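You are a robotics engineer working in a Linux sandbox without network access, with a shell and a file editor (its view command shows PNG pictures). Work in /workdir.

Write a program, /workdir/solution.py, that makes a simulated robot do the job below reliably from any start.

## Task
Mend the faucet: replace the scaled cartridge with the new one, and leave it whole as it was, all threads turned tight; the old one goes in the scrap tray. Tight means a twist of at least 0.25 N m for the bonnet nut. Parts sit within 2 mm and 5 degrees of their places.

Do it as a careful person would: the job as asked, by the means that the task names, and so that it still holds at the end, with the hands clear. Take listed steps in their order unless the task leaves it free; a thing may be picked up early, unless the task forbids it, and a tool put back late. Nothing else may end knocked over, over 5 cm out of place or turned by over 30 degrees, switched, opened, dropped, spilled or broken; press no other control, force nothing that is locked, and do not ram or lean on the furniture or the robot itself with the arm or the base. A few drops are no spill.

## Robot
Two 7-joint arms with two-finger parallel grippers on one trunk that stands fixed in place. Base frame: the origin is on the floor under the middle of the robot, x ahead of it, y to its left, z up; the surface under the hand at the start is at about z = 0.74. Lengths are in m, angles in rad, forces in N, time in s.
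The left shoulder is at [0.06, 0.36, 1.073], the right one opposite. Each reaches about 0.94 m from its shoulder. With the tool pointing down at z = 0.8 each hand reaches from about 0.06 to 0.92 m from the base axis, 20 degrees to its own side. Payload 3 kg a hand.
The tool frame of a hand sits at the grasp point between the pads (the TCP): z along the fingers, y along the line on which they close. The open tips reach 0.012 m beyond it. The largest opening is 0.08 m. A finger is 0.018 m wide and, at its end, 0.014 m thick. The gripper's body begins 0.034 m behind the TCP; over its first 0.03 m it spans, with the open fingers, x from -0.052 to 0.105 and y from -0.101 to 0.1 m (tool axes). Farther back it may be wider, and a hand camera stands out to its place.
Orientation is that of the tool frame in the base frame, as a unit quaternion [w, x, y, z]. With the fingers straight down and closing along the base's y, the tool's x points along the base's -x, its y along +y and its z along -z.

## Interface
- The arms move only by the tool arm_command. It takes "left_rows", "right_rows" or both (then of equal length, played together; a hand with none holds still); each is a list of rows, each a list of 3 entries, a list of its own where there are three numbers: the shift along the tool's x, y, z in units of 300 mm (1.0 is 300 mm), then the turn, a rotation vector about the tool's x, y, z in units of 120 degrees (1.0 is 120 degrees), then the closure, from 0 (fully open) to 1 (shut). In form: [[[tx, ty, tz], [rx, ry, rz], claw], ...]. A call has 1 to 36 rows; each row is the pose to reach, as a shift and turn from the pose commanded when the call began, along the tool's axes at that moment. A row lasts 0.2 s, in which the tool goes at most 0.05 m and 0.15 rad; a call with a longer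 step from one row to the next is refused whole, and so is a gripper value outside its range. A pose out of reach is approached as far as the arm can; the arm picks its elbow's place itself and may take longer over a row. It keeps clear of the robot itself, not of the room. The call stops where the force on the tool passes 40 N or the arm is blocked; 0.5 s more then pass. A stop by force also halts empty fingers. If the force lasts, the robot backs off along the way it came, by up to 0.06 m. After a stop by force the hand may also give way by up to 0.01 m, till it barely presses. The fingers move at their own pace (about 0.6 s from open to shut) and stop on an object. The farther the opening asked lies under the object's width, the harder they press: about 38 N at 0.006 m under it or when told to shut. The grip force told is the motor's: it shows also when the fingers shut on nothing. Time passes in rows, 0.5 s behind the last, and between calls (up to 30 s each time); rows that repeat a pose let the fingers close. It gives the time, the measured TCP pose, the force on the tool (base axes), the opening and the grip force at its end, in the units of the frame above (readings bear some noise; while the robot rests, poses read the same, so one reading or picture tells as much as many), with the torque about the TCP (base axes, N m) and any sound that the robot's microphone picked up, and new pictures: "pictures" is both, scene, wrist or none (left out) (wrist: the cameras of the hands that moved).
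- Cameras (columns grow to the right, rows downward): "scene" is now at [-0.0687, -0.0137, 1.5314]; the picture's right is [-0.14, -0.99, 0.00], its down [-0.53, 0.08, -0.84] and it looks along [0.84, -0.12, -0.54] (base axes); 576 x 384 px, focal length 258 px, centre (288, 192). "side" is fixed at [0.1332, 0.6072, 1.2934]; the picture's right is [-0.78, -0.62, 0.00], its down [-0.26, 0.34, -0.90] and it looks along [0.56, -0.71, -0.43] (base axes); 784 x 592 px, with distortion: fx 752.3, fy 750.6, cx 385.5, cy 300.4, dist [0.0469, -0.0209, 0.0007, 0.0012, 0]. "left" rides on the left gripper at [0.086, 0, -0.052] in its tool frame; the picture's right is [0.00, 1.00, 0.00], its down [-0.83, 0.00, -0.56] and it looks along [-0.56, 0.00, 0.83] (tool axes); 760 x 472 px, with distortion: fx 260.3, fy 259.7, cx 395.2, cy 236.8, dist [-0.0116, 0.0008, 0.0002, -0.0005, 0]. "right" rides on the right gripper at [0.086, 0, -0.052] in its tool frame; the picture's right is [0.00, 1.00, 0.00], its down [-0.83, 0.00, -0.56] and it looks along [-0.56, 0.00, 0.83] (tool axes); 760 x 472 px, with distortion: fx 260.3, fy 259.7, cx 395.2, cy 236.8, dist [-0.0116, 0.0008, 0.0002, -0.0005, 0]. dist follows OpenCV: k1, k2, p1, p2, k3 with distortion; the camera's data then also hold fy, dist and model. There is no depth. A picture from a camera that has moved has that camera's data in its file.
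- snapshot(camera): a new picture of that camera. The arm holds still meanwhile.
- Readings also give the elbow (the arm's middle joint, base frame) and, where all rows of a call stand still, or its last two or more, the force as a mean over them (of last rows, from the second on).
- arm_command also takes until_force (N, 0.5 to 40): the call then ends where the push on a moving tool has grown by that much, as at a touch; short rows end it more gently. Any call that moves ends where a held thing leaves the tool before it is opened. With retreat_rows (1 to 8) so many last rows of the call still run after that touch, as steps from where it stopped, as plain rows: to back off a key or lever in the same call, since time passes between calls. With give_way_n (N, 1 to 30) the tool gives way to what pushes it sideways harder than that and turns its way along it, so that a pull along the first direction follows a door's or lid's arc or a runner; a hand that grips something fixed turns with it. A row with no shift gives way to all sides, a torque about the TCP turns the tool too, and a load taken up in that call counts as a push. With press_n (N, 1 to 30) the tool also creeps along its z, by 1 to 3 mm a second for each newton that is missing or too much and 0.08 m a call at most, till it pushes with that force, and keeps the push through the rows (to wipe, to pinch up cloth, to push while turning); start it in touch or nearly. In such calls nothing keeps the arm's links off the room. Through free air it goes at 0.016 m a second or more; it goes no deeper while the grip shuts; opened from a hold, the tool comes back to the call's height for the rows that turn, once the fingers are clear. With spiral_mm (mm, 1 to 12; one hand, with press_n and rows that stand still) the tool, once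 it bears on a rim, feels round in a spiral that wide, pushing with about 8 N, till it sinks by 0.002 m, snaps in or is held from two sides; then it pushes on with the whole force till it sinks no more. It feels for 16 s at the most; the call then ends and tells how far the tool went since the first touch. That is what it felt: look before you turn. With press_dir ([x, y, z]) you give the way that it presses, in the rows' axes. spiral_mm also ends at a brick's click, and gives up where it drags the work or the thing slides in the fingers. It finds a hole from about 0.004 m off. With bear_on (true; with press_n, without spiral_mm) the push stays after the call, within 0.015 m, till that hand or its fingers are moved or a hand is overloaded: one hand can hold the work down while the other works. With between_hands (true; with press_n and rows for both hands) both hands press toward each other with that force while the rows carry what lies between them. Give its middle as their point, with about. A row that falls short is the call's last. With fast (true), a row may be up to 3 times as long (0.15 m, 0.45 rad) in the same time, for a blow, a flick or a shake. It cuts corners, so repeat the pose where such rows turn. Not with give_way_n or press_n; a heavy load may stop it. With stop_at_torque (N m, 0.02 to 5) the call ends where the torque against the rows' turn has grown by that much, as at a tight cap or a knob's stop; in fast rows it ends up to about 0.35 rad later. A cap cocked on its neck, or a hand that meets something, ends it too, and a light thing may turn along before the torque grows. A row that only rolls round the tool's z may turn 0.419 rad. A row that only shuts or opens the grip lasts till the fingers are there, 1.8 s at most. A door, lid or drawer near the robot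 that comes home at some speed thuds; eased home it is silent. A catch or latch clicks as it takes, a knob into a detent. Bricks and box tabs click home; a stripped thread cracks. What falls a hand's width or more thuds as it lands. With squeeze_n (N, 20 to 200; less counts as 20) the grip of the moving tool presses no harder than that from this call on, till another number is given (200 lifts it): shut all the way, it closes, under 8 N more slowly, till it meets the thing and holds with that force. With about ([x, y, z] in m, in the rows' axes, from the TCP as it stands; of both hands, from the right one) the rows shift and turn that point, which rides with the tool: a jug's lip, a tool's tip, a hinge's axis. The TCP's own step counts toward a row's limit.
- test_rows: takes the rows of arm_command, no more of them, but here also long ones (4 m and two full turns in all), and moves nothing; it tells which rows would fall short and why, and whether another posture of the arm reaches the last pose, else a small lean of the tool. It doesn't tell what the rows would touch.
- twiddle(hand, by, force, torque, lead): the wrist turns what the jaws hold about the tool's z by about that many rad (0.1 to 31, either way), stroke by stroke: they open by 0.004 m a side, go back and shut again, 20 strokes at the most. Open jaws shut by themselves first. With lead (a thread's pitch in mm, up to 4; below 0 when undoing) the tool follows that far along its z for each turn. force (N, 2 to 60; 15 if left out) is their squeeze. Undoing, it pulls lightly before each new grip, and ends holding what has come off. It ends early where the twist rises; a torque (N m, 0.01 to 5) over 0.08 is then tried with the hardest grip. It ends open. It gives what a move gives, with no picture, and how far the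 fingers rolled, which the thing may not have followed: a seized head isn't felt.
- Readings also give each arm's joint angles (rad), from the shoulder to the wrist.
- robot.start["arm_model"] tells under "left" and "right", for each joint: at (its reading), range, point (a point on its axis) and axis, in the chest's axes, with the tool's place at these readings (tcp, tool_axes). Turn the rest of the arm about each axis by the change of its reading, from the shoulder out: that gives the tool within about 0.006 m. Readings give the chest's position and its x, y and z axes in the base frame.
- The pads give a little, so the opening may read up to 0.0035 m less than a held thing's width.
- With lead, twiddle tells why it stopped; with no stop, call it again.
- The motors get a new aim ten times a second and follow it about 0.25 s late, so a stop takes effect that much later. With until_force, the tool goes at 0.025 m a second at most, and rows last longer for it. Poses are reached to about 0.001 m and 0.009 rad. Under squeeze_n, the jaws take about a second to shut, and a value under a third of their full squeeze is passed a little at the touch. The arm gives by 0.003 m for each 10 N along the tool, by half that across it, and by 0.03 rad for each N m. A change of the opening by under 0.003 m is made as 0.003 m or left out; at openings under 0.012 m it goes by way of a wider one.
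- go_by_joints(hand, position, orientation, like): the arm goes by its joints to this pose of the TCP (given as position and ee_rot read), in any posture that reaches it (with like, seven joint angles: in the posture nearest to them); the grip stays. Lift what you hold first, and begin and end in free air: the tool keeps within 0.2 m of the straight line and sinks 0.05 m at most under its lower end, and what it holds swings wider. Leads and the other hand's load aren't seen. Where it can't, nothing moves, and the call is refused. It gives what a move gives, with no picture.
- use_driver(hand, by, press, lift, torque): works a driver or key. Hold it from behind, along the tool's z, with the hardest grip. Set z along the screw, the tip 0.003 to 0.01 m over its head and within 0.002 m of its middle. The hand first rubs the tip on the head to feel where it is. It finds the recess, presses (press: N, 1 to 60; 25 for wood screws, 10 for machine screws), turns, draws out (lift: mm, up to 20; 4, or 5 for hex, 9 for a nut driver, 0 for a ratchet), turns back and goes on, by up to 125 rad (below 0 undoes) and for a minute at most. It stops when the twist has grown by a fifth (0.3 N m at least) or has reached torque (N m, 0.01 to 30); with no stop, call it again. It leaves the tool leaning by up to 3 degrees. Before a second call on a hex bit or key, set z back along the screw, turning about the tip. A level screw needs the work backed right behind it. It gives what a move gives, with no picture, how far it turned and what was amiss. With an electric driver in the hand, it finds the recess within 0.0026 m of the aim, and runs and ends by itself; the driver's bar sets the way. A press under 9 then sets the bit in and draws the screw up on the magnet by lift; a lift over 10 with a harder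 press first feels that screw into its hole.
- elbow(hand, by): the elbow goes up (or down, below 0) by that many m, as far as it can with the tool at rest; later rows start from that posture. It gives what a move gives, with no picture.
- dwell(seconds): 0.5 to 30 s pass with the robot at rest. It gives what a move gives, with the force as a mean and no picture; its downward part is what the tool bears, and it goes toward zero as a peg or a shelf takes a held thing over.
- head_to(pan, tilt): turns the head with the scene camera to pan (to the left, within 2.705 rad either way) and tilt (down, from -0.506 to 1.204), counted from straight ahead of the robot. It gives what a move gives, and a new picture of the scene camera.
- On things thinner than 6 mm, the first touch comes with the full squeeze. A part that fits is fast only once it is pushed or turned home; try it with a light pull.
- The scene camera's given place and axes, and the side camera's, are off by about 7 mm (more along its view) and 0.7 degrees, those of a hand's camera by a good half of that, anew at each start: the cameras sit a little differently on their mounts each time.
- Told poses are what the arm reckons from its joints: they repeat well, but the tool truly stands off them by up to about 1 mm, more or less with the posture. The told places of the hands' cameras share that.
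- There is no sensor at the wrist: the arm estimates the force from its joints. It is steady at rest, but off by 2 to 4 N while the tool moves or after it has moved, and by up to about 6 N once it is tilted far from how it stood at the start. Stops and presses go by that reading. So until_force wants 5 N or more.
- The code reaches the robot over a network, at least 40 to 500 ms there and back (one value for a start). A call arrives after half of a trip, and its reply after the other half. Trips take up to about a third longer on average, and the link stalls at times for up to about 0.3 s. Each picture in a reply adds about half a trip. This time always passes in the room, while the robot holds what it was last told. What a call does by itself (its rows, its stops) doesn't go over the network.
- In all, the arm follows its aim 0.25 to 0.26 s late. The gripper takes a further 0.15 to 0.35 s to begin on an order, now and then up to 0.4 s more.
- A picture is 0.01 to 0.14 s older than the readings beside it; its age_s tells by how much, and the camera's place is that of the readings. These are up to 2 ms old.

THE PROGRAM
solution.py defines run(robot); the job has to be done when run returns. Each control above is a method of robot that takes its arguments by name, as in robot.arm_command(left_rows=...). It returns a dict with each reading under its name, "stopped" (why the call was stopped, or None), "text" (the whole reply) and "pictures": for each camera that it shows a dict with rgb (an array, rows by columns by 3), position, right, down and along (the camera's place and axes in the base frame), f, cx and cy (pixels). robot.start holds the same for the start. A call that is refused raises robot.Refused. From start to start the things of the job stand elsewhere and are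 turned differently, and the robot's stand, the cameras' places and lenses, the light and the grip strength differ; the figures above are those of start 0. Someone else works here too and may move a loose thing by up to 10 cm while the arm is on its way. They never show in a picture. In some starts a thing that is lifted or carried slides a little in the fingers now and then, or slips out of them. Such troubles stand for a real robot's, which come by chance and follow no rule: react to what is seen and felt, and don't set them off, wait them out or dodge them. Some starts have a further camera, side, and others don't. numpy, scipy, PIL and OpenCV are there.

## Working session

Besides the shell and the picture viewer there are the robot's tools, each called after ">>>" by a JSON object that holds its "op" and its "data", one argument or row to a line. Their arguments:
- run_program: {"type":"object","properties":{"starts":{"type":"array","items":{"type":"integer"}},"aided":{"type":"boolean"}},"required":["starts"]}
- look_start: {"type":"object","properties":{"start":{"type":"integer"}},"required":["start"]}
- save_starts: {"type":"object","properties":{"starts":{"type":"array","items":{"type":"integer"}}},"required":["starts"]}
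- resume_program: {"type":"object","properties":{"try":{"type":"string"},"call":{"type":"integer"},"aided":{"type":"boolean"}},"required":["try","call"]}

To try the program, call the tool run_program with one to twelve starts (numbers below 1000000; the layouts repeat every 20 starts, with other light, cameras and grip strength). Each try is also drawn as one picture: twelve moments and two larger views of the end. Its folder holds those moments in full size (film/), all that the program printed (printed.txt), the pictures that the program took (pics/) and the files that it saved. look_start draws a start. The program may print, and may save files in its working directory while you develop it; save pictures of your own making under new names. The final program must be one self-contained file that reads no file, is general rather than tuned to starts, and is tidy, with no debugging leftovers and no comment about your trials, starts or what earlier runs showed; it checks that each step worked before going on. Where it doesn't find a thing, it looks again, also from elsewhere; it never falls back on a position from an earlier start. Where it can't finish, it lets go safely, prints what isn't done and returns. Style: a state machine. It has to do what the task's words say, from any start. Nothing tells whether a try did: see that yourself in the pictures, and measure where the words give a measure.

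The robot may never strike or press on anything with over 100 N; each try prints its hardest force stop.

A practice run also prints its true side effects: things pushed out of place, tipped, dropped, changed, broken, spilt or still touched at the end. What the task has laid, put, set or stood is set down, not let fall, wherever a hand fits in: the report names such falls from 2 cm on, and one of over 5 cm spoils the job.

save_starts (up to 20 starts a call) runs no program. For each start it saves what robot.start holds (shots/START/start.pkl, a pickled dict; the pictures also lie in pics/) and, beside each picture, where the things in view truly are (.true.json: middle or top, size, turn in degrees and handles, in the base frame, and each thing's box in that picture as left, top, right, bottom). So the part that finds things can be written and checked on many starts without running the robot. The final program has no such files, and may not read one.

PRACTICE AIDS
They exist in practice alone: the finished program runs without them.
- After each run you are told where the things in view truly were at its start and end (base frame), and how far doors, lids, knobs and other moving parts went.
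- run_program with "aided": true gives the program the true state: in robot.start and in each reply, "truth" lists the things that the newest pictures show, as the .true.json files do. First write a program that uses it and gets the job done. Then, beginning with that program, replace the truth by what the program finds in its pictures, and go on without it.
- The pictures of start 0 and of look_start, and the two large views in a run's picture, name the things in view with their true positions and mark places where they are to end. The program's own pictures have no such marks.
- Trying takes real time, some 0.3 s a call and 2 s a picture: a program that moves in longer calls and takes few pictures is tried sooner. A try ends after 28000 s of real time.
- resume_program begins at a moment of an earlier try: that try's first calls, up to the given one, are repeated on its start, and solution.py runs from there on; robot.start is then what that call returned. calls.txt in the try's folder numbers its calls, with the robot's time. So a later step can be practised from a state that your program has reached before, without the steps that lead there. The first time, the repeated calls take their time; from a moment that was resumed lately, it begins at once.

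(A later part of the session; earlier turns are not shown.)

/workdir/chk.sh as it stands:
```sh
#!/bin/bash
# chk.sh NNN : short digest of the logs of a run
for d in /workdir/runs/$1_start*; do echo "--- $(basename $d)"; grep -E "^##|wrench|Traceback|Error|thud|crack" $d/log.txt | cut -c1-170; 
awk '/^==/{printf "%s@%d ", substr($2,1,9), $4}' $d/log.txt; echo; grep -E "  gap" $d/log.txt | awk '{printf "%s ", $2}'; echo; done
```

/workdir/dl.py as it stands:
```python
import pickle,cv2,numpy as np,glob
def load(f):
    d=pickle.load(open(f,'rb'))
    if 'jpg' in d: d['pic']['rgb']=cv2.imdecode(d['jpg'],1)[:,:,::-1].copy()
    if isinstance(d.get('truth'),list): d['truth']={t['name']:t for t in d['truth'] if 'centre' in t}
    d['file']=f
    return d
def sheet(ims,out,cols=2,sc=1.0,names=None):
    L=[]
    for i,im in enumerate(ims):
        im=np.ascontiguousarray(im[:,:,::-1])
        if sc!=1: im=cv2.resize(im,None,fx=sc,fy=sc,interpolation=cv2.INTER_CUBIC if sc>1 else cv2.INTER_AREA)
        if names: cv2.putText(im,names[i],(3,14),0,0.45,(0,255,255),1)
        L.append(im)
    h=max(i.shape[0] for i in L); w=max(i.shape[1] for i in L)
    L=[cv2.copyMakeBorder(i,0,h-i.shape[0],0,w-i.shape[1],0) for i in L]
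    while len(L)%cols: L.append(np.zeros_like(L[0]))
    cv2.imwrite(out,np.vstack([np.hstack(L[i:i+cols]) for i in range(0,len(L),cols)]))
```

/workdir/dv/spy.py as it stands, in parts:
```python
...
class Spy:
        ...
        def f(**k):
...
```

```bash
cd /workdir; ./chk.sh 030 | grep -v "no way" | cut -c1-200; for s in 21 22; do grep -n -iE "stopped in" runs/030_start$s/log.txt | grep -vE "changed by as much|torque grew" | cut -c1-220; done; grep -n "missed" -B22 runs/030_start26/log.txt | cut -c1-190
```

```text
--- 030_start18
   c134 t250 r n27 {'until_force': 12} p[0.4921, -0.0001, 0.9195] j567 [-0.122, 0.726, 0.246] w 0.0062 F[2.1, -0.3, 2.5] Tz 0.12 thud stopped in row 1 (right hand): the h
## Trying to unscrew the bonnet nut: the right hand lost what it held
   c161 t297 l n10  p[0.6989, 0.0977, 0.9386] j567 [-0.089, 0.974, 0.442] w 0.0 F[0.5, -2.2, 0.9] Tz 0.14 thud stopped in row 6 (left hand): the held thing left the tool;
## Trying to put the scaled cartridge in the scrap tray: the left hand lost what it held
## Not done: put the scaled cartridge in the scrap tray; put the new cartridge in; screw the bonnet nut tight; press the trim dome on; press the handle on; check the work
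SURVEY@0 PULL_HAND@38 PULL_DOME@77 UNSCREW_N@115 RECOVER@250 UNSCREW_N@257 SCRAP_OLD@266 RECOVER@297 SCRAP_OLD@303 RECOVER@333 SCRAP_OLD@333 RECOVER@337 SCRAP_OLD@337 RECOVER@337 SCRAP_OLD@337 GIVE_UP

--- 030_start21
  wrench 0.64 grip 44.5
## The faucet is mended.
SURVEY@0 PULL_HAND@23 PULL_DOME@60 UNSCREW_N@96 SCRAP_OLD@234 SEAT_NEW@276 SCREW_NUT@315 PRESS_DOM@469 PRESS_HAN@511 INSPECT@551 
29.3 0.8 20.1 5.8 37.0 1.9 21.7 1.8 
--- 030_start22
  wrench 0.81 grip 40.5
## The faucet is mended.
SURVEY@0 PULL_HAND@21 PULL_DOME@55 UNSCREW_N@89 SCRAP_OLD@225 SEAT_NEW@271 SCREW_NUT@310 PRESS_DOM@459 PRESS_HAN@499 INSPECT@549 
29.6 1.3 18.7 6.0 36.9 2.5 21.7 12.4 1.9 
--- 030_start25
  wrench 1.06 grip 40.7
## The faucet is mended.
SURVEY@0 PULL_HAND@24 PULL_DOME@60 UNSCREW_N@96 SCRAP_OLD@231 SEAT_NEW@271 SCREW_NUT@306 PRESS_DOM@455 PRESS_HAN@493 INSPECT@531 
29.4 1.1 19.1 6.4 36.0 2.4 21.5 1.8 
--- 030_start26
## Trying to put the new cartridge in: the fingers missed the new cartridge
  wrench 0.52 grip 46.8
## The faucet is mended.
SURVEY@0 PULL_HAND@21 PULL_DOME@56 UNSCREW_N@89 SCRAP_OLD@229 SEAT_NEW@270 RECOVER@286 SEAT_NEW@291 SCREW_NUT@320 PRESS_DOM@468 PRESS_HAN@508 INSPECT@546 
28.6 1.5 19.3 6.3 36.7 2.6 21.1 1.8 
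--- 030_start27
  wrench 0.79 grip 38.7
## The faucet is mended.
SURVEY@0 PULL_HAND@29 PULL_DOME@74 UNSCREW_N@118 SCRAP_OLD@292 SEAT_NEW@342 SCREW_NUT@390 PRESS_DOM@586 PRESS_HAN@638 INSPECT@688 
29.6 -0.2 19.8 5.7 37.1 2.2 21.7 1.4 
--- 030_start28
  wrench 0.61 grip 39.7
## The faucet is mended.
SURVEY@0 PULL_HAND@32 PULL_DOME@70 UNSCREW_N@106 SCRAP_OLD@249 SEAT_NEW@293 SCREW_NUT@331 PRESS_DOM@489 PRESS_HAN@533 INSPECT@573 
29.7 1.1 19.2 5.9 37.6 3.2 21.6 1.9 
--- 030_start3
## unwind [-2.108, -0.869, 2.292, 1.593, 0.733, 1.028, 0.209]
## Not done: put the new cartridge in; screw the bonnet nut tight; press the trim dome on; press the handle on; check the work.
SURVEY@0 PULL_HAND@93 PULL_DOME@129 UNSCREW_N@162 SCRAP_OLD@299 SEAT_NEW@338 RECOVER@364 SEAT_NEW@364 RECOVER@364 SEAT_NEW@364 RECOVER@364 SEAT_NEW@364 RECOVER@364 SEAT_NEW@364 GIVE_UP@364 

395:   c293 t484 r n2  p[0.4319, -0.1408, 0.7689] j567 [-0.239, 0.195, 0.176] w 0.0546 F[0.0, -1.5, 2.4] Tz 0.06  stopped in row 1 (right hand): the force on the tool passed its limit at 40
84:   c54 t85 r n13 {'until_force': 6} p[0.4818, -0.0887, 0.7689] j567 [-0.272, 0.321, 0.253] w 0.0544 F[0.3, -0.4, 1.8] Tz -0.08  stopped in row 11 (right hand): the force on the tool passed its limit at 4
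460:   c333 t538 r n10 {'press_n': 10, 'spiral_mm': 3} p[0.7322, -0.0494, 0.8913] j567 [-0.251, 1.03, -1.019] w 0.0419 F[-0.9, -0.3, 2.5] Tz -0.16  stopped in row 10 (right hand): it sank and bears again, or is held from
216-  held scaled cartridge m 0.65 [0.3 0.0 62.3] lean -0.2 shift [0.2 0.0 0.8] rot 1 ERR [-0.1 -0.3 0.2] yaw -0.1 tilt 0.8 true 1
217-   c160 t267 l n2  p[0.6729, 0.2937, 0.8067] j567 [-0.15, 0.613, 0.206] w 0.0323 F[0.9, 0.0, -0.5] Tz -0.01  
218-   c161 t269 l n4  p[0.6732, 0.2936, 0.8561] j567 [-0.127, 0.7, 0.19] w 0.0323 F[0.9, -0.1, -0.9] Tz -0.05  
219-   c162 t270 l n2  p[0.6732, 0.2935, 0.8561] j567 [-0.127, 0.7, 0.19] w 0.08 F[0.8, -0.2, -0.7] Tz -0.05  
220-   c163 pic 38 left 
221-  refine scaled cartridge r 0.65 [672.1 293.7 743.9] yaw -179 tilt 0 ERR [0.8 -0.3 -0.1] yaw 0.8 tilt 0.0 true 0
222-== SEAT_NEW t 270.5
223-  plan right new cartridge ('[724.7 -179.8 811.4] yaw -41 tilt 0', np.float64(0.033)) 0.0s
224-   c164 t272 l n1  p[0.6734, 0.2936, 0.8803] j567 [-0.115, 0.744, 0.182] w 0.08 F[0.9, 0.5, 0.7] Tz -0.09  
225-   c165 t274 l n10  p[0.4592, 0.4191, 1.0791] j567 [0.035, 1.08, -0.169] w 0.08 F[-0.2, 0.5, 0.0] Tz 0.01  
226-   c166 t277 r n12  p[0.7247, -0.1795, 0.8774] j567 [-0.019, 0.86, 0.993] w 0.08 F[-0.5, -0.9, -0.8] Tz 0.05  
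227-   c167 t279 r n4 {'until_force': 12} p[0.7247, -0.1798, 0.8608] j567 [-0.017, 0.827, 0.99] w 0.08 F[0.0, -0.2, -0.1] Tz 0.17  
228-   c168 pic 39 right 
229-  refine new cartridge r 0.68 [725.5 -180.5 751.2] yaw 53 tilt 0 ERR [1.3 -0.5 -0.8] yaw 1.9 tilt 0.0 true 0
230-  plan right new cartridge ('[725.5 -180.5 811.2] yaw -37 tilt 0', np.float64(0.033)) 0.0s
231-   c169 t281 r n2  p[0.7248, -0.1798, 0.8611] j567 [-0.017, 0.827, 0.99] w 0.0333 F[0.1, -0.2, -0.1] Tz 0.17  
232-   c170 t282 r n3 {'until_force': 12} p[0.7251, -0.1811, 0.8458] j567 [-0.03, 0.803, 0.934] w 0.0333 F[-1.5, 0.3, -0.7] Tz 0.08  
233-   c171 t284 r n7 {'until_force': 12} p[0.7259, -0.1808, 0.8118] j567 [-0.031, 0.752, 0.927] w 0.0333 F[-0.1, -0.3, -1.5] Tz 0.08  
234-   c172 pic 40 right 
235-  refine new cartridge r 0.69 [725.5 -180.4 751.0] yaw 52 tilt 0 ERR [1.3 -0.4 -1.0] yaw 0.5 tilt 0.0 true 0
236-   c173 t285 r n1 {'until_force': 12} p[0.7256, -0.18, 0.8106] j567 [-0.031, 0.75, 0.929] w 0.0333 F[-0.1, 0.0, -1.7] Tz 0.08  
237-   c174 t287 r n2  p[0.7256, -0.1799, 0.8108] j567 [-0.037, 0.752, 0.935] w 0.0227 F[-0.7, -0.4, -1.2] Tz 0.11  
238:## Trying to put the new cartridge in: the fingers missed the new cartridge
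```

```bash
cd /workdir && python3 - <<'EOF'
from dl import *
import glob
fs=[sorted(glob.glob(f'runs/030_start{s}/*.pkl'))[k] for s in (3,18) for k in (-2,-1)]
ds=[load(f) for f in fs]
sheet([d['pic']['rgb'][::-1,::-1] for d in ds],'/tmp/a.png',2,0.9,[f[-30:] for f in fs])
EOF
for s in 3 18; do grep -E "examine|survey|refine (new|scaled)|candidates" runs/030_start$s/log.txt | tail -12 | cut -c1-200; echo; done
```

```text
  examine new cartridge True [722.5 -156.5 759.6] yaw 11 tilt 91 2.5s
  survey tray [677.8 288.0 740.4] yaw 104 tilt 0 board [661.6 -303.7 740.4] yaw 100 tilt 0 leaflet [826.9 -255.0 740.4] yaw 0 tilt 0
  refine scaled cartridge r 0.65 [677.7 287.8 743.6] yaw -180 tilt 0 ERR [-0.6 -0.2 -0.4] yaw 0.3 tilt 0.0 true 0
  refine new cartridge r 0.06 [726.7 -160.7 771.0] yaw 10 tilt 96 ERR mid [-54.5 -76.0 8.7] tilt 96 true 90
  survey tray [672.5 290.6 739.2] yaw 103 tilt 0 board [661.3 -303.1 739.1] yaw 100 tilt 0 leaflet [826.5 -250.1 739.2] yaw 0 tilt 0
  candidates new cartridge ['[773.5 -85.0 769.6] yaw -57 tilt 93'] 0.6s
  candidates new cartridge ['[781.7 -82.8 761.6] yaw -61 tilt 91'] 0.6s
  candidates new cartridge ['[783.7 -85.3 761.9] yaw 42 tilt 90'] 0.6s
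  refine new cartridge r 0.63 [784.1 -83.3 758.5] yaw -45 tilt 92 ERR mid [1.1 1.1 -1.9] tilt 92 true 90
  refine new cartridge r 0.64 [784.1 -83.4 758.6] yaw -54 tilt 93 ERR mid [1.1 1.1 -1.8] tilt 93 true 90
  refine new cartridge r 0.64 [784.1 -83.3 758.5] yaw -52 tilt 92 ERR mid [1.1 1.1 -1.9] tilt 92 true 90
  examine new cartridge True [784.1 -83.3 758.5] yaw -45 tilt 92 2.1s

  survey tray [705.7 233.8 739.9] yaw 74 tilt 0 board [683.2 -376.3 739.8] yaw 101 tilt 0 leaflet [869.2 -297.1 739.9] yaw 1 tilt 0
  candidates scaled cartridge ['[756.8 12.2 765.3] yaw 55 tilt 89', '[683.6 -98.6 822.7] yaw -179 tilt 17'] 5.4s
  candidates scaled cartridge ['[767.9 18.2 756.8] yaw -133 tilt 92'] 0.7s
  candidates scaled cartridge ['[785.4 42.0 755.6] yaw -118 tilt 65'] 0.7s
  refine scaled cartridge r 0.69 [767.4 18.1 757.2] yaw 144 tilt 91 ERR mid [-0.8 -0.1 -0.4] tilt 91 true 90
  refine scaled cartridge r 0.69 [767.4 18.1 757.2] yaw 144 tilt 91 ERR mid [-0.8 -0.1 -0.4] tilt 91 true 90
  refine scaled cartridge r 0.39 [784.9 41.3 756.7] yaw -117 tilt 67 ERR mid [-19.0 -28.1 12.4] tilt 67 true 90
  examine scaled cartridge True [767.4 18.1 757.2] yaw 144 tilt 91 2.4s
  survey tray [709.1 239.2 739.9] yaw 75 tilt 0 board [683.1 -375.7 739.9] yaw 101 tilt 0 leaflet [868.6 -282.8 739.9] yaw 2 tilt 0
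  survey tray [709.4 238.8 739.9] yaw 75 tilt 0 board [683.2 -376.0 739.9] yaw 101 tilt 0 leaflet [869.5 -284.0 739.9] yaw 2 tilt 0
  survey tray [709.3 239.1 739.9] yaw 75 tilt 0 board [683.2 -376.0 739.9] yaw 101 tilt 0 leaflet [869.4 -284.5 739.9] yaw 1 tilt 0
  survey tray [709.3 239.2 739.9] yaw 75 tilt 0 board [683.2 -375.9 739.9] yaw 101 tilt 0 leaflet [869.4 -284.5 739.9] yaw 1 tilt 0
```

View /tmp/a.png

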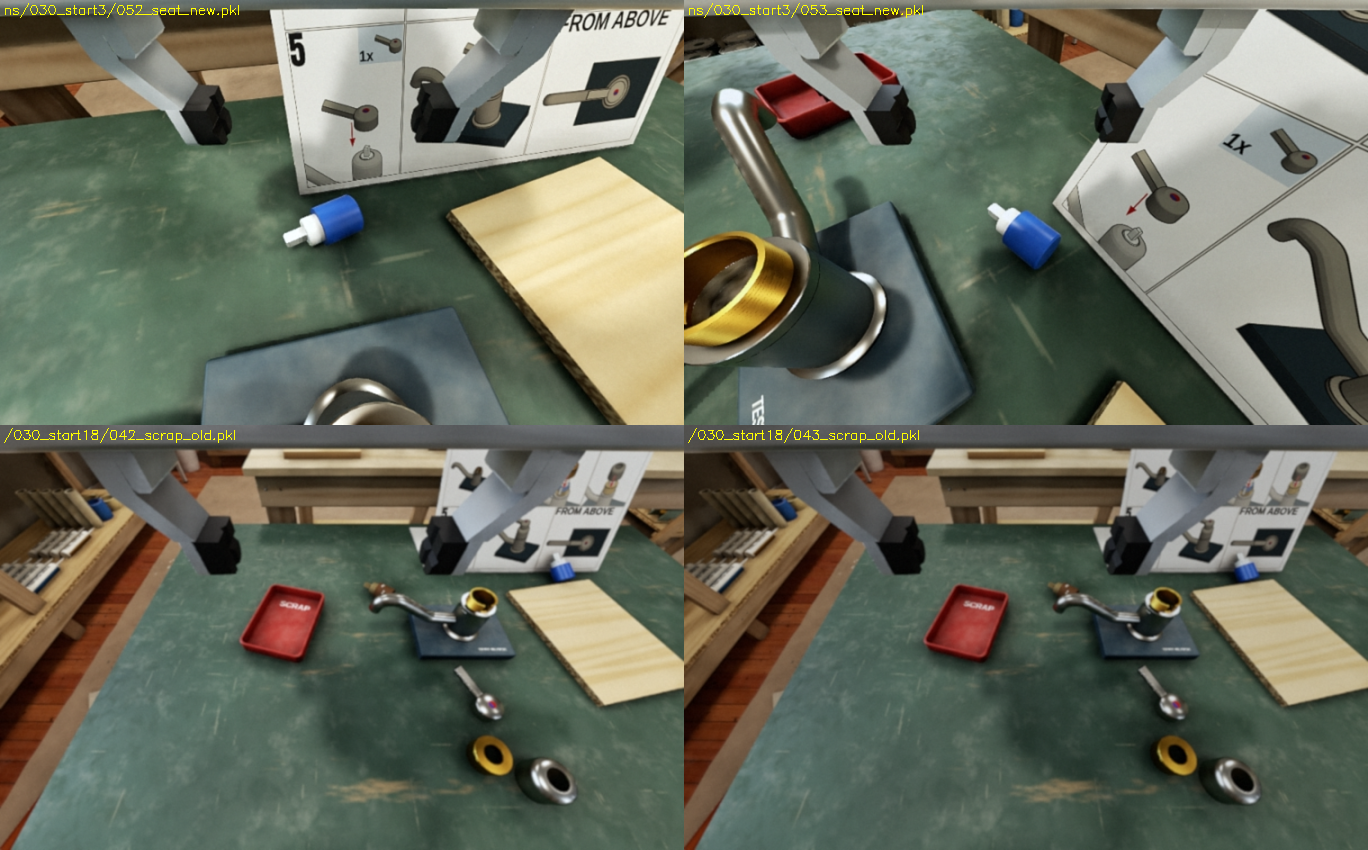

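```bash
cd /workdir && wc -l src/*.py && cat src/a_shapes.py src/b_models.py
```

```text
  297 src/a_shapes.py
   56 src/b_models.py
  220 src/c_vision.py
  338 src/d_scene.py
  174 src/e_arm.py
  424 src/f_skills.py
  145 src/g_states.py
 1654 total
"""Mend the faucet: strip it, swap the cartridge and build it up again.

Each hand's camera is first calibrated on its own fingertips.  Every thing is then found by
fitting the outline of a small solid model to the pictures: on the table, on the faucet and in
the fingers.  A state machine works through the job and checks each step.
"""
import collections
import contextlib
import copy
import enum
import functools
import itertools
import math

import cv2
import numpy as np
from scipy.spatial.transform import Rotation

MM = 0.001
X, Y, UP = np.eye(3)


# ---------------------------------------------------------------------------------------------
# Poses and solids
# ---------------------------------------------------------------------------------------------

def turn(vector):
    """Rotation matrix of a rotation vector."""
    return Rotation.from_rotvec(vector).as_matrix()


def turn_vector(matrix):
    return Rotation.from_matrix(matrix).as_rotvec()


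def wrap(angle, period=2 * math.pi):
    return (angle + period / 2) % period - period / 2


def unit(vectors):
    return vectors / (np.linalg.norm(vectors, axis=-1, keepdims=True) + 1e-12)


def heading(angle):
    return np.array([math.cos(angle), math.sin(angle), 0.0])


def bearing(vector):
    return math.atan2(vector[1], vector[0])


def round_about(count):
    return np.arange(count) * 2 * math.pi / count


class Pose:
    """A rigid frame: position p and axes R."""

    def __init__(self, p=(0, 0, 0), R=None):
        self.p = np.array(p, float)
        self.R = np.eye(3) if R is None else np.array(R, float)

    def __matmul__(self, other):
        return Pose(self.p + self.R @ other.p, self.R @ other.R)

    def inverse(self):
        return Pose(-self.p @ self.R, self.R.T)

    def to_world(self, points):
        return points @ self.R.T + self.p

    def to_local(self, points):
        return (points - self.p) @ self.R

    def shifted(self, shift):
        return Pose(self.p + shift, self.R)

    def turned(self, vector, about=None):
        about = self.p if about is None else about
        return Pose(about + turn(vector) @ (self.p - about), turn(vector) @ self.R)

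    def raised(self, height):
        return self.shifted(height * UP)

    def rolled(self, angle):
        return Pose(self.p, self.R @ turn(angle * UP))

    def is_near(self, other, distance, angle):
        return np.linalg.norm(self.p - other.p) < distance and np.linalg.norm(turn_vector(self.R.T @ other.R)) < angle

    @property
    def yaw(self):
        return bearing(self.R[:, 0])

    @property
    def tilt(self):
        return math.acos(np.clip(self.R[2, 2], -1, 1))


def upright(p, yaw=0.0):
    return Pose(p, turn(yaw * UP))


def mean_pose(poses):
    axes = Rotation.from_matrix([pose.R for pose in poses]).mean().as_matrix()
    return Pose(np.mean([pose.p for pose in poses], axis=0), axes)


def hand_pose(p, yaw=0.0, pitch=0.0):
    """Fingers down.  At yaw 0 the camera is on the robot's side; pitch tips the fingers away from it."""
    return Pose(p, turn(yaw * UP) @ turn(-pitch * Y) @ np.diag([-1.0, 1.0, -1.0]))


def hand_yaw(pose):
    return bearing(np.cross(pose.R[:, 1], UP))


def hand_tilt(pose):
    return math.pi - pose.tilt


def crossing(points, eye, low, high):
    """Between which shares of its way each line from a point to the eye runs within a box."""
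    way = eye - points + 1e-12
    a, b = (low - points) / way, (high - points) / way
    return np.maximum(np.minimum(a, b).max(1), 0), np.minimum(np.maximum(a, b).min(1), 1)


class Lathe:
    """A solid of revolution about z.  The profile and the visible rings are (radius, z) in mm."""

    def __init__(self, profile, rings=(), colour=None):
        self.r, self.z = np.array(profile, float).T * MM
        self.rings = np.array(rings, float).reshape(-1, 2) * MM
        self.colour = colour
        rows = []
        for i in range(len(self.r) - 1):
            dr, dz = self.r[i + 1] - self.r[i], self.z[i + 1] - self.z[i]
            length = math.hypot(dr, dz)
            for s in np.linspace(0, 1, 2 + int(length / (2 * MM))):
                rows.append((self.r[i] + s * dr, self.z[i] + s * dz, dz / length, -dr / length))
        r, z, nr, nz = np.array(rows).T[:, :, None]
        angle = np.linspace(0, 2 * math.pi, 49)
        self.grid = np.stack(np.broadcast_arrays(r * np.cos(angle), r * np.sin(angle), z), -1)
        self.normal = np.stack(np.broadcast_arrays(nr * np.cos(angle), nr * np.sin(angle), nz), -1)

    def holds(self, points, margin=0.0):
        z = points[..., 2]
        radius = np.hypot(points[..., 0], points[..., 1])
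        nearest = np.clip(self.z[self.r.argmax()], z - margin, z + margin) if margin > 0 else z
        return ((z > self.z[0] - margin) & (z < self.z[-1] + margin)
                & (radius < np.interp(nearest, self.z, self.r) + margin))

    def hides(self, points, eye):
        corner = self.r.max() * (X + Y)
        enter, leave = crossing(points, eye, self.z[0] * UP - corner, self.z[-1] * UP + corner)
        shares = enter[:, None] + (leave - enter)[:, None] * np.linspace(0.03, 0.97, 14)
        rays = points[:, None] + shares[..., None] * (eye - points)[:, None]
        return (leave > enter) & self.holds(rays, -0.2 * MM).any(1)

    def skin(self):
        cap = [self.grid[end, :-1:4] * [share, share, 1] for end in (0, -1) for share in (0.6, 0.8)]
        return np.vstack([self.grid[::2, :-1:3].reshape(-1, 3), *cap])

    def edges(self, eye):
        """Points and tangents of the outline seen from eye, and of the rings."""
        facing = ((eye - self.grid) * self.normal).sum(-1)
        points, tangents = [], []
        for angle_step in (0, 1):
            a = np.s_[:, :-1] if angle_step else np.s_[:-1]
            b = np.s_[:, 1:] if angle_step else np.s_[1:]
            flips = facing[a] * facing[b] < 0
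            share = (facing[a][flips] / (facing[a][flips] - facing[b][flips]))[:, None]
            point = self.grid[a][flips] * (1 - share) + self.grid[b][flips] * share
            normal = self.normal[a][flips] * (1 - share) + self.normal[b][flips] * share
            points.append(point)
            tangents.append(np.cross(normal, eye - point))
        for r, z in self.rings:
            angle = np.linspace(0, 2 * math.pi, max(20, int(r / (0.35 * MM))), endpoint=False)
            points.append(np.c_[r * np.cos(angle), r * np.sin(angle), 0 * angle + z])
            tangents.append(np.c_[-np.sin(angle), np.cos(angle), 0 * angle])
        return np.vstack(points), unit(np.vstack(tangents))


class Box:
    """A box between two corners (mm), turned about its middle by a rotation vector."""

    def __init__(self, low, high, lean=(0, 0, 0), colour=None, step=2.5):
        low, high = np.array(low) * MM, np.array(high) * MM
        self.pose, self.half = Pose((low + high) / 2, turn(lean)), (high - low) / 2
        self.colour, self.step = colour, step * MM
        points, tangents = [], []
        for axis in range(3):
            count = max(1, round(2 * self.half[axis] / self.step))
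            along = np.outer(np.linspace(-1, 1, 2 * count + 1)[1::2], np.eye(3)[axis])
            for a in (-1, 1):
                for b in (-1, 1):
                    points.append((along + np.roll([0, a, b], axis)) * self.half)
                    tangents.append(np.tile(self.pose.R[:, axis], (count, 1)))
        self.points, self.tangents = self.pose.to_world(np.vstack(points)), np.vstack(tangents)

    def holds(self, points, margin=0.0):
        return (np.abs(self.pose.to_local(points)) < self.half + margin).all(-1)

    def hides(self, points, eye):
        half = self.half - 0.2 * MM
        enter, leave = crossing(self.pose.to_local(points), self.pose.to_local(eye), -half, half)
        return leave > enter

    def skin(self):
        ticks = [np.linspace(-1, 1, 2 + int(h / self.step)) for h in self.half]
        grid = np.stack(np.meshgrid(*ticks), -1).reshape(-1, 3)
        return self.pose.to_world(grid[np.abs(grid).max(1) == 1] * self.half)

    def edges(self, eye):
        return self.points, self.tangents


class Wire:
    """Straight lines that show in a picture, given by their ends (mm)."""
    colour = None

    def __init__(self, lines):
        ends = np.array(lines, float) * MM
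        shares = np.linspace(0.1, 0.9, 9)[:, None, None]
        self.points = (ends[:, 0] * (1 - shares) + ends[:, 1] * shares).reshape(-1, 3)
        self.tangents = np.tile(unit(ends[:, 1] - ends[:, 0]), (9, 1))

    def holds(self, points, margin=0.0):
        return np.zeros(len(points), bool)

    def hides(self, points, eye):
        return np.zeros(len(points), bool)

    def skin(self):
        return self.points

    def edges(self, eye):
        return self.points, self.tangents


class Placed:
    """A solid set at a pose within its model."""

    def __init__(self, solid, pose):
        self.solid, self.pose, self.colour = solid, pose, solid.colour

    def holds(self, points, margin=0.0):
        return self.solid.holds(self.pose.to_local(points), margin)

    def hides(self, points, eye):
        return self.solid.hides(self.pose.to_local(points), self.pose.to_local(eye))

    def skin(self):
        return self.pose.to_world(self.solid.skin())

    def edges(self, eye):
        points, tangents = self.solid.edges(self.pose.to_local(eye))
        return self.pose.to_world(points), tangents @ self.pose.R.T


class Model:
    """A rigid thing made of solids."""

    def __init__(self, *solids):
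        self.solids = solids
        self.skins = [s.skin() for s in solids]
        self.skin = np.vstack(self.skins)
        self.low, self.high = self.skin.min(0) - MM, self.skin.max(0) + MM
        self.middle = UP * (self.low + self.high) / 2

    def plus(self, other, pose):
        return Model(*self.solids, *[Placed(s, pose) for s in other.solids])

    def holds(self, points, margin=0.0):
        near = ((points > self.low - margin) & (points < self.high + margin)).all(-1)
        if near.any():
            some = points[near]
            near[near] = np.any([s.holds(some, margin) for s in self.solids], axis=0)
        return near

    def hides(self, points, eye):
        """Which of the points (model frame) the model covers when seen from eye."""
        enter, leave = crossing(points, eye, self.low, self.high)
        hidden = leave > enter
        if hidden.any():
            some = points[hidden]
            hidden[hidden] = np.any([s.hides(some, eye) for s in self.solids], axis=0)
        return hidden

    def outline(self, eye):
        """Evenly spread visible edge points and their tangents, in the model frame."""
        points, tangents = map(np.vstack, zip(*[s.edges(eye) for s in self.solids]))
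        cells = np.c_[np.round(points / (1.8 * MM)), np.abs(tangents[:, 2]) > 0.7]
        keep = np.unique(cells @ [1, 1e3, 1e6, 1e9], return_index=True)[1]
        keep = keep[~self.hides(points[keep], eye)]
        return points[keep], tangents[keep]


def rod(start, end, radius):
    """A round bar between two points (mm)."""
    start, way = np.array(start, float), np.subtract(end, start)
    length = np.linalg.norm(way)
    axes = turn(unit(np.cross(UP, way)) * math.acos(way[2] / length))
    return Placed(Lathe([(radius, 0), (radius, length)]), Pose(start * MM, axes))


def cartridge(body, trim):
    return Model(Lathe([(17.5, 0), (17.5, 34)], [(17.5, 0), (17.5, 34)], body),
                 Lathe([(12.7, 34), (12.7, 46.3)], [(12.7, 34), (12.7, 46.3)], trim),
                 Box((-4.5, -4.5, 46.3), (4.5, 4.5, 65), colour=trim),
                 Box((16, -4.3, 10.8), (20.6, 4.3, 32.2), colour=trim))


# Each model stands on its origin; its x points along the lever, the spout or the rib.
HANDLE = Model(Lathe([(21, 0), (21, 19.9), (19.9, 21.4), (13.3, 25.4), (6, 26.2)], [(21, 0), (6, 26.2)], "chrome"),
               Box((15, -7, 18.7), (72, 7, 25.6), lean=(0, -0.205, 0), colour="chrome"))
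DOME = Model(Lathe([(27.7, 0), (27.5, 28.2), (26.1, 34.1), (20.7, 38.5), (13.6, 39.4)],
                   [(27.7, 0), (13.6, 39.4)], "chrome"))
NUT = Model(Lathe([(24.4, 0), (24.2, 26.4)], [(21.3, 0), (24.4, 0), (24.2, 26.4), (13.1, 26.4)], "brass"))
NEW = cartridge("blue", "white")
OLD = cartridge("brown", "brown")
BODY = Model(Box((-84.5, -59.3, 0), (84.5, 59.3, 21.5), step=6),
             Lathe([(32.6, 21.5), (32.6, 28), (27.3, 30.6), (27.3, 92)], [(32.6, 21.5), (27.3, 30.6), (27.3, 92)]),
             Lathe([(21.3, 92), (21.3, 107.2)], [(21.3, 92), (21.3, 107.2), (18.5, 107.2)], "brass"),
             rod((25, 0, 49.6), (72, 0, 58), 10.7), rod((72, 0, 58), (136, 0, 101), 10.7))
SPOUT_END = Model(Box((125, -12, 70), (186, 12, 115), step=6))
BOARD = Model(Box((-105, -130, 0), (105, 130, 12), step=8))
TRAY = Model(Box((-60, -80, 0), (60, 80, 4), step=8),
             *[Box((x - 2, -80, 0), (x + 2, 80, 30), step=8) for x in (-58, 58)],
             *[Box((-60, y - 2, 0), (60, y + 2, 30), step=8) for y in (-78, 78)])
LEAFLET = Model(Placed(Box((0, -210, 0), (40, 210, 282), step=12), Pose(R=turn(0.35 * Y))))


@functools.lru_cache(maxsize=None)
def gripper(width_mm):
    """The fingers and the hand's body in the tool frame."""
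    fingers = []
    for side in (-1, 1):
        for x, near, far, top, bottom in ((9, 0, 14, -5, 12), (10, 8, 25, -16, -5), (11, 14, 36, -34, -16)):
            low, high = sorted(side * (width_mm / 2 + y) for y in (near, far))
            fingers.append(Box((-x, low, top), (x, high, bottom), step=3))
    return Model(*fingers, Box((-32, -101, -100), (32, 101, -34), step=6),
                 Box((-52, -60, -230), (52, 60, -44), step=8))


CAMERA_BODY = Model(Box((50, -22, -110), (105, 22, -56), step=6))

# The edges of the open fingertips as the hand's own camera sees them, in the tool frame.
FINGERTIPS = Model(Wire([[np.multiply(end, (1, side, 1)) for end in line] for side in (-1, 1) for line in (
    ((-8.5, 48.55, -4.6), (9.95, 48.55, -4.6)), ((9.95, 48.55, -4.6), (9.95, 48.7, 9.4)),
    ((9.95, 53.95, -4.6), (9.95, 53.95, 9.4)), ((9.95, 41.5, 9.4), (9.95, 53.95, 9.4)),
    ((-8.5, 41.5, -4.6), (-8.5, 48.55, -4.6)))]))
```

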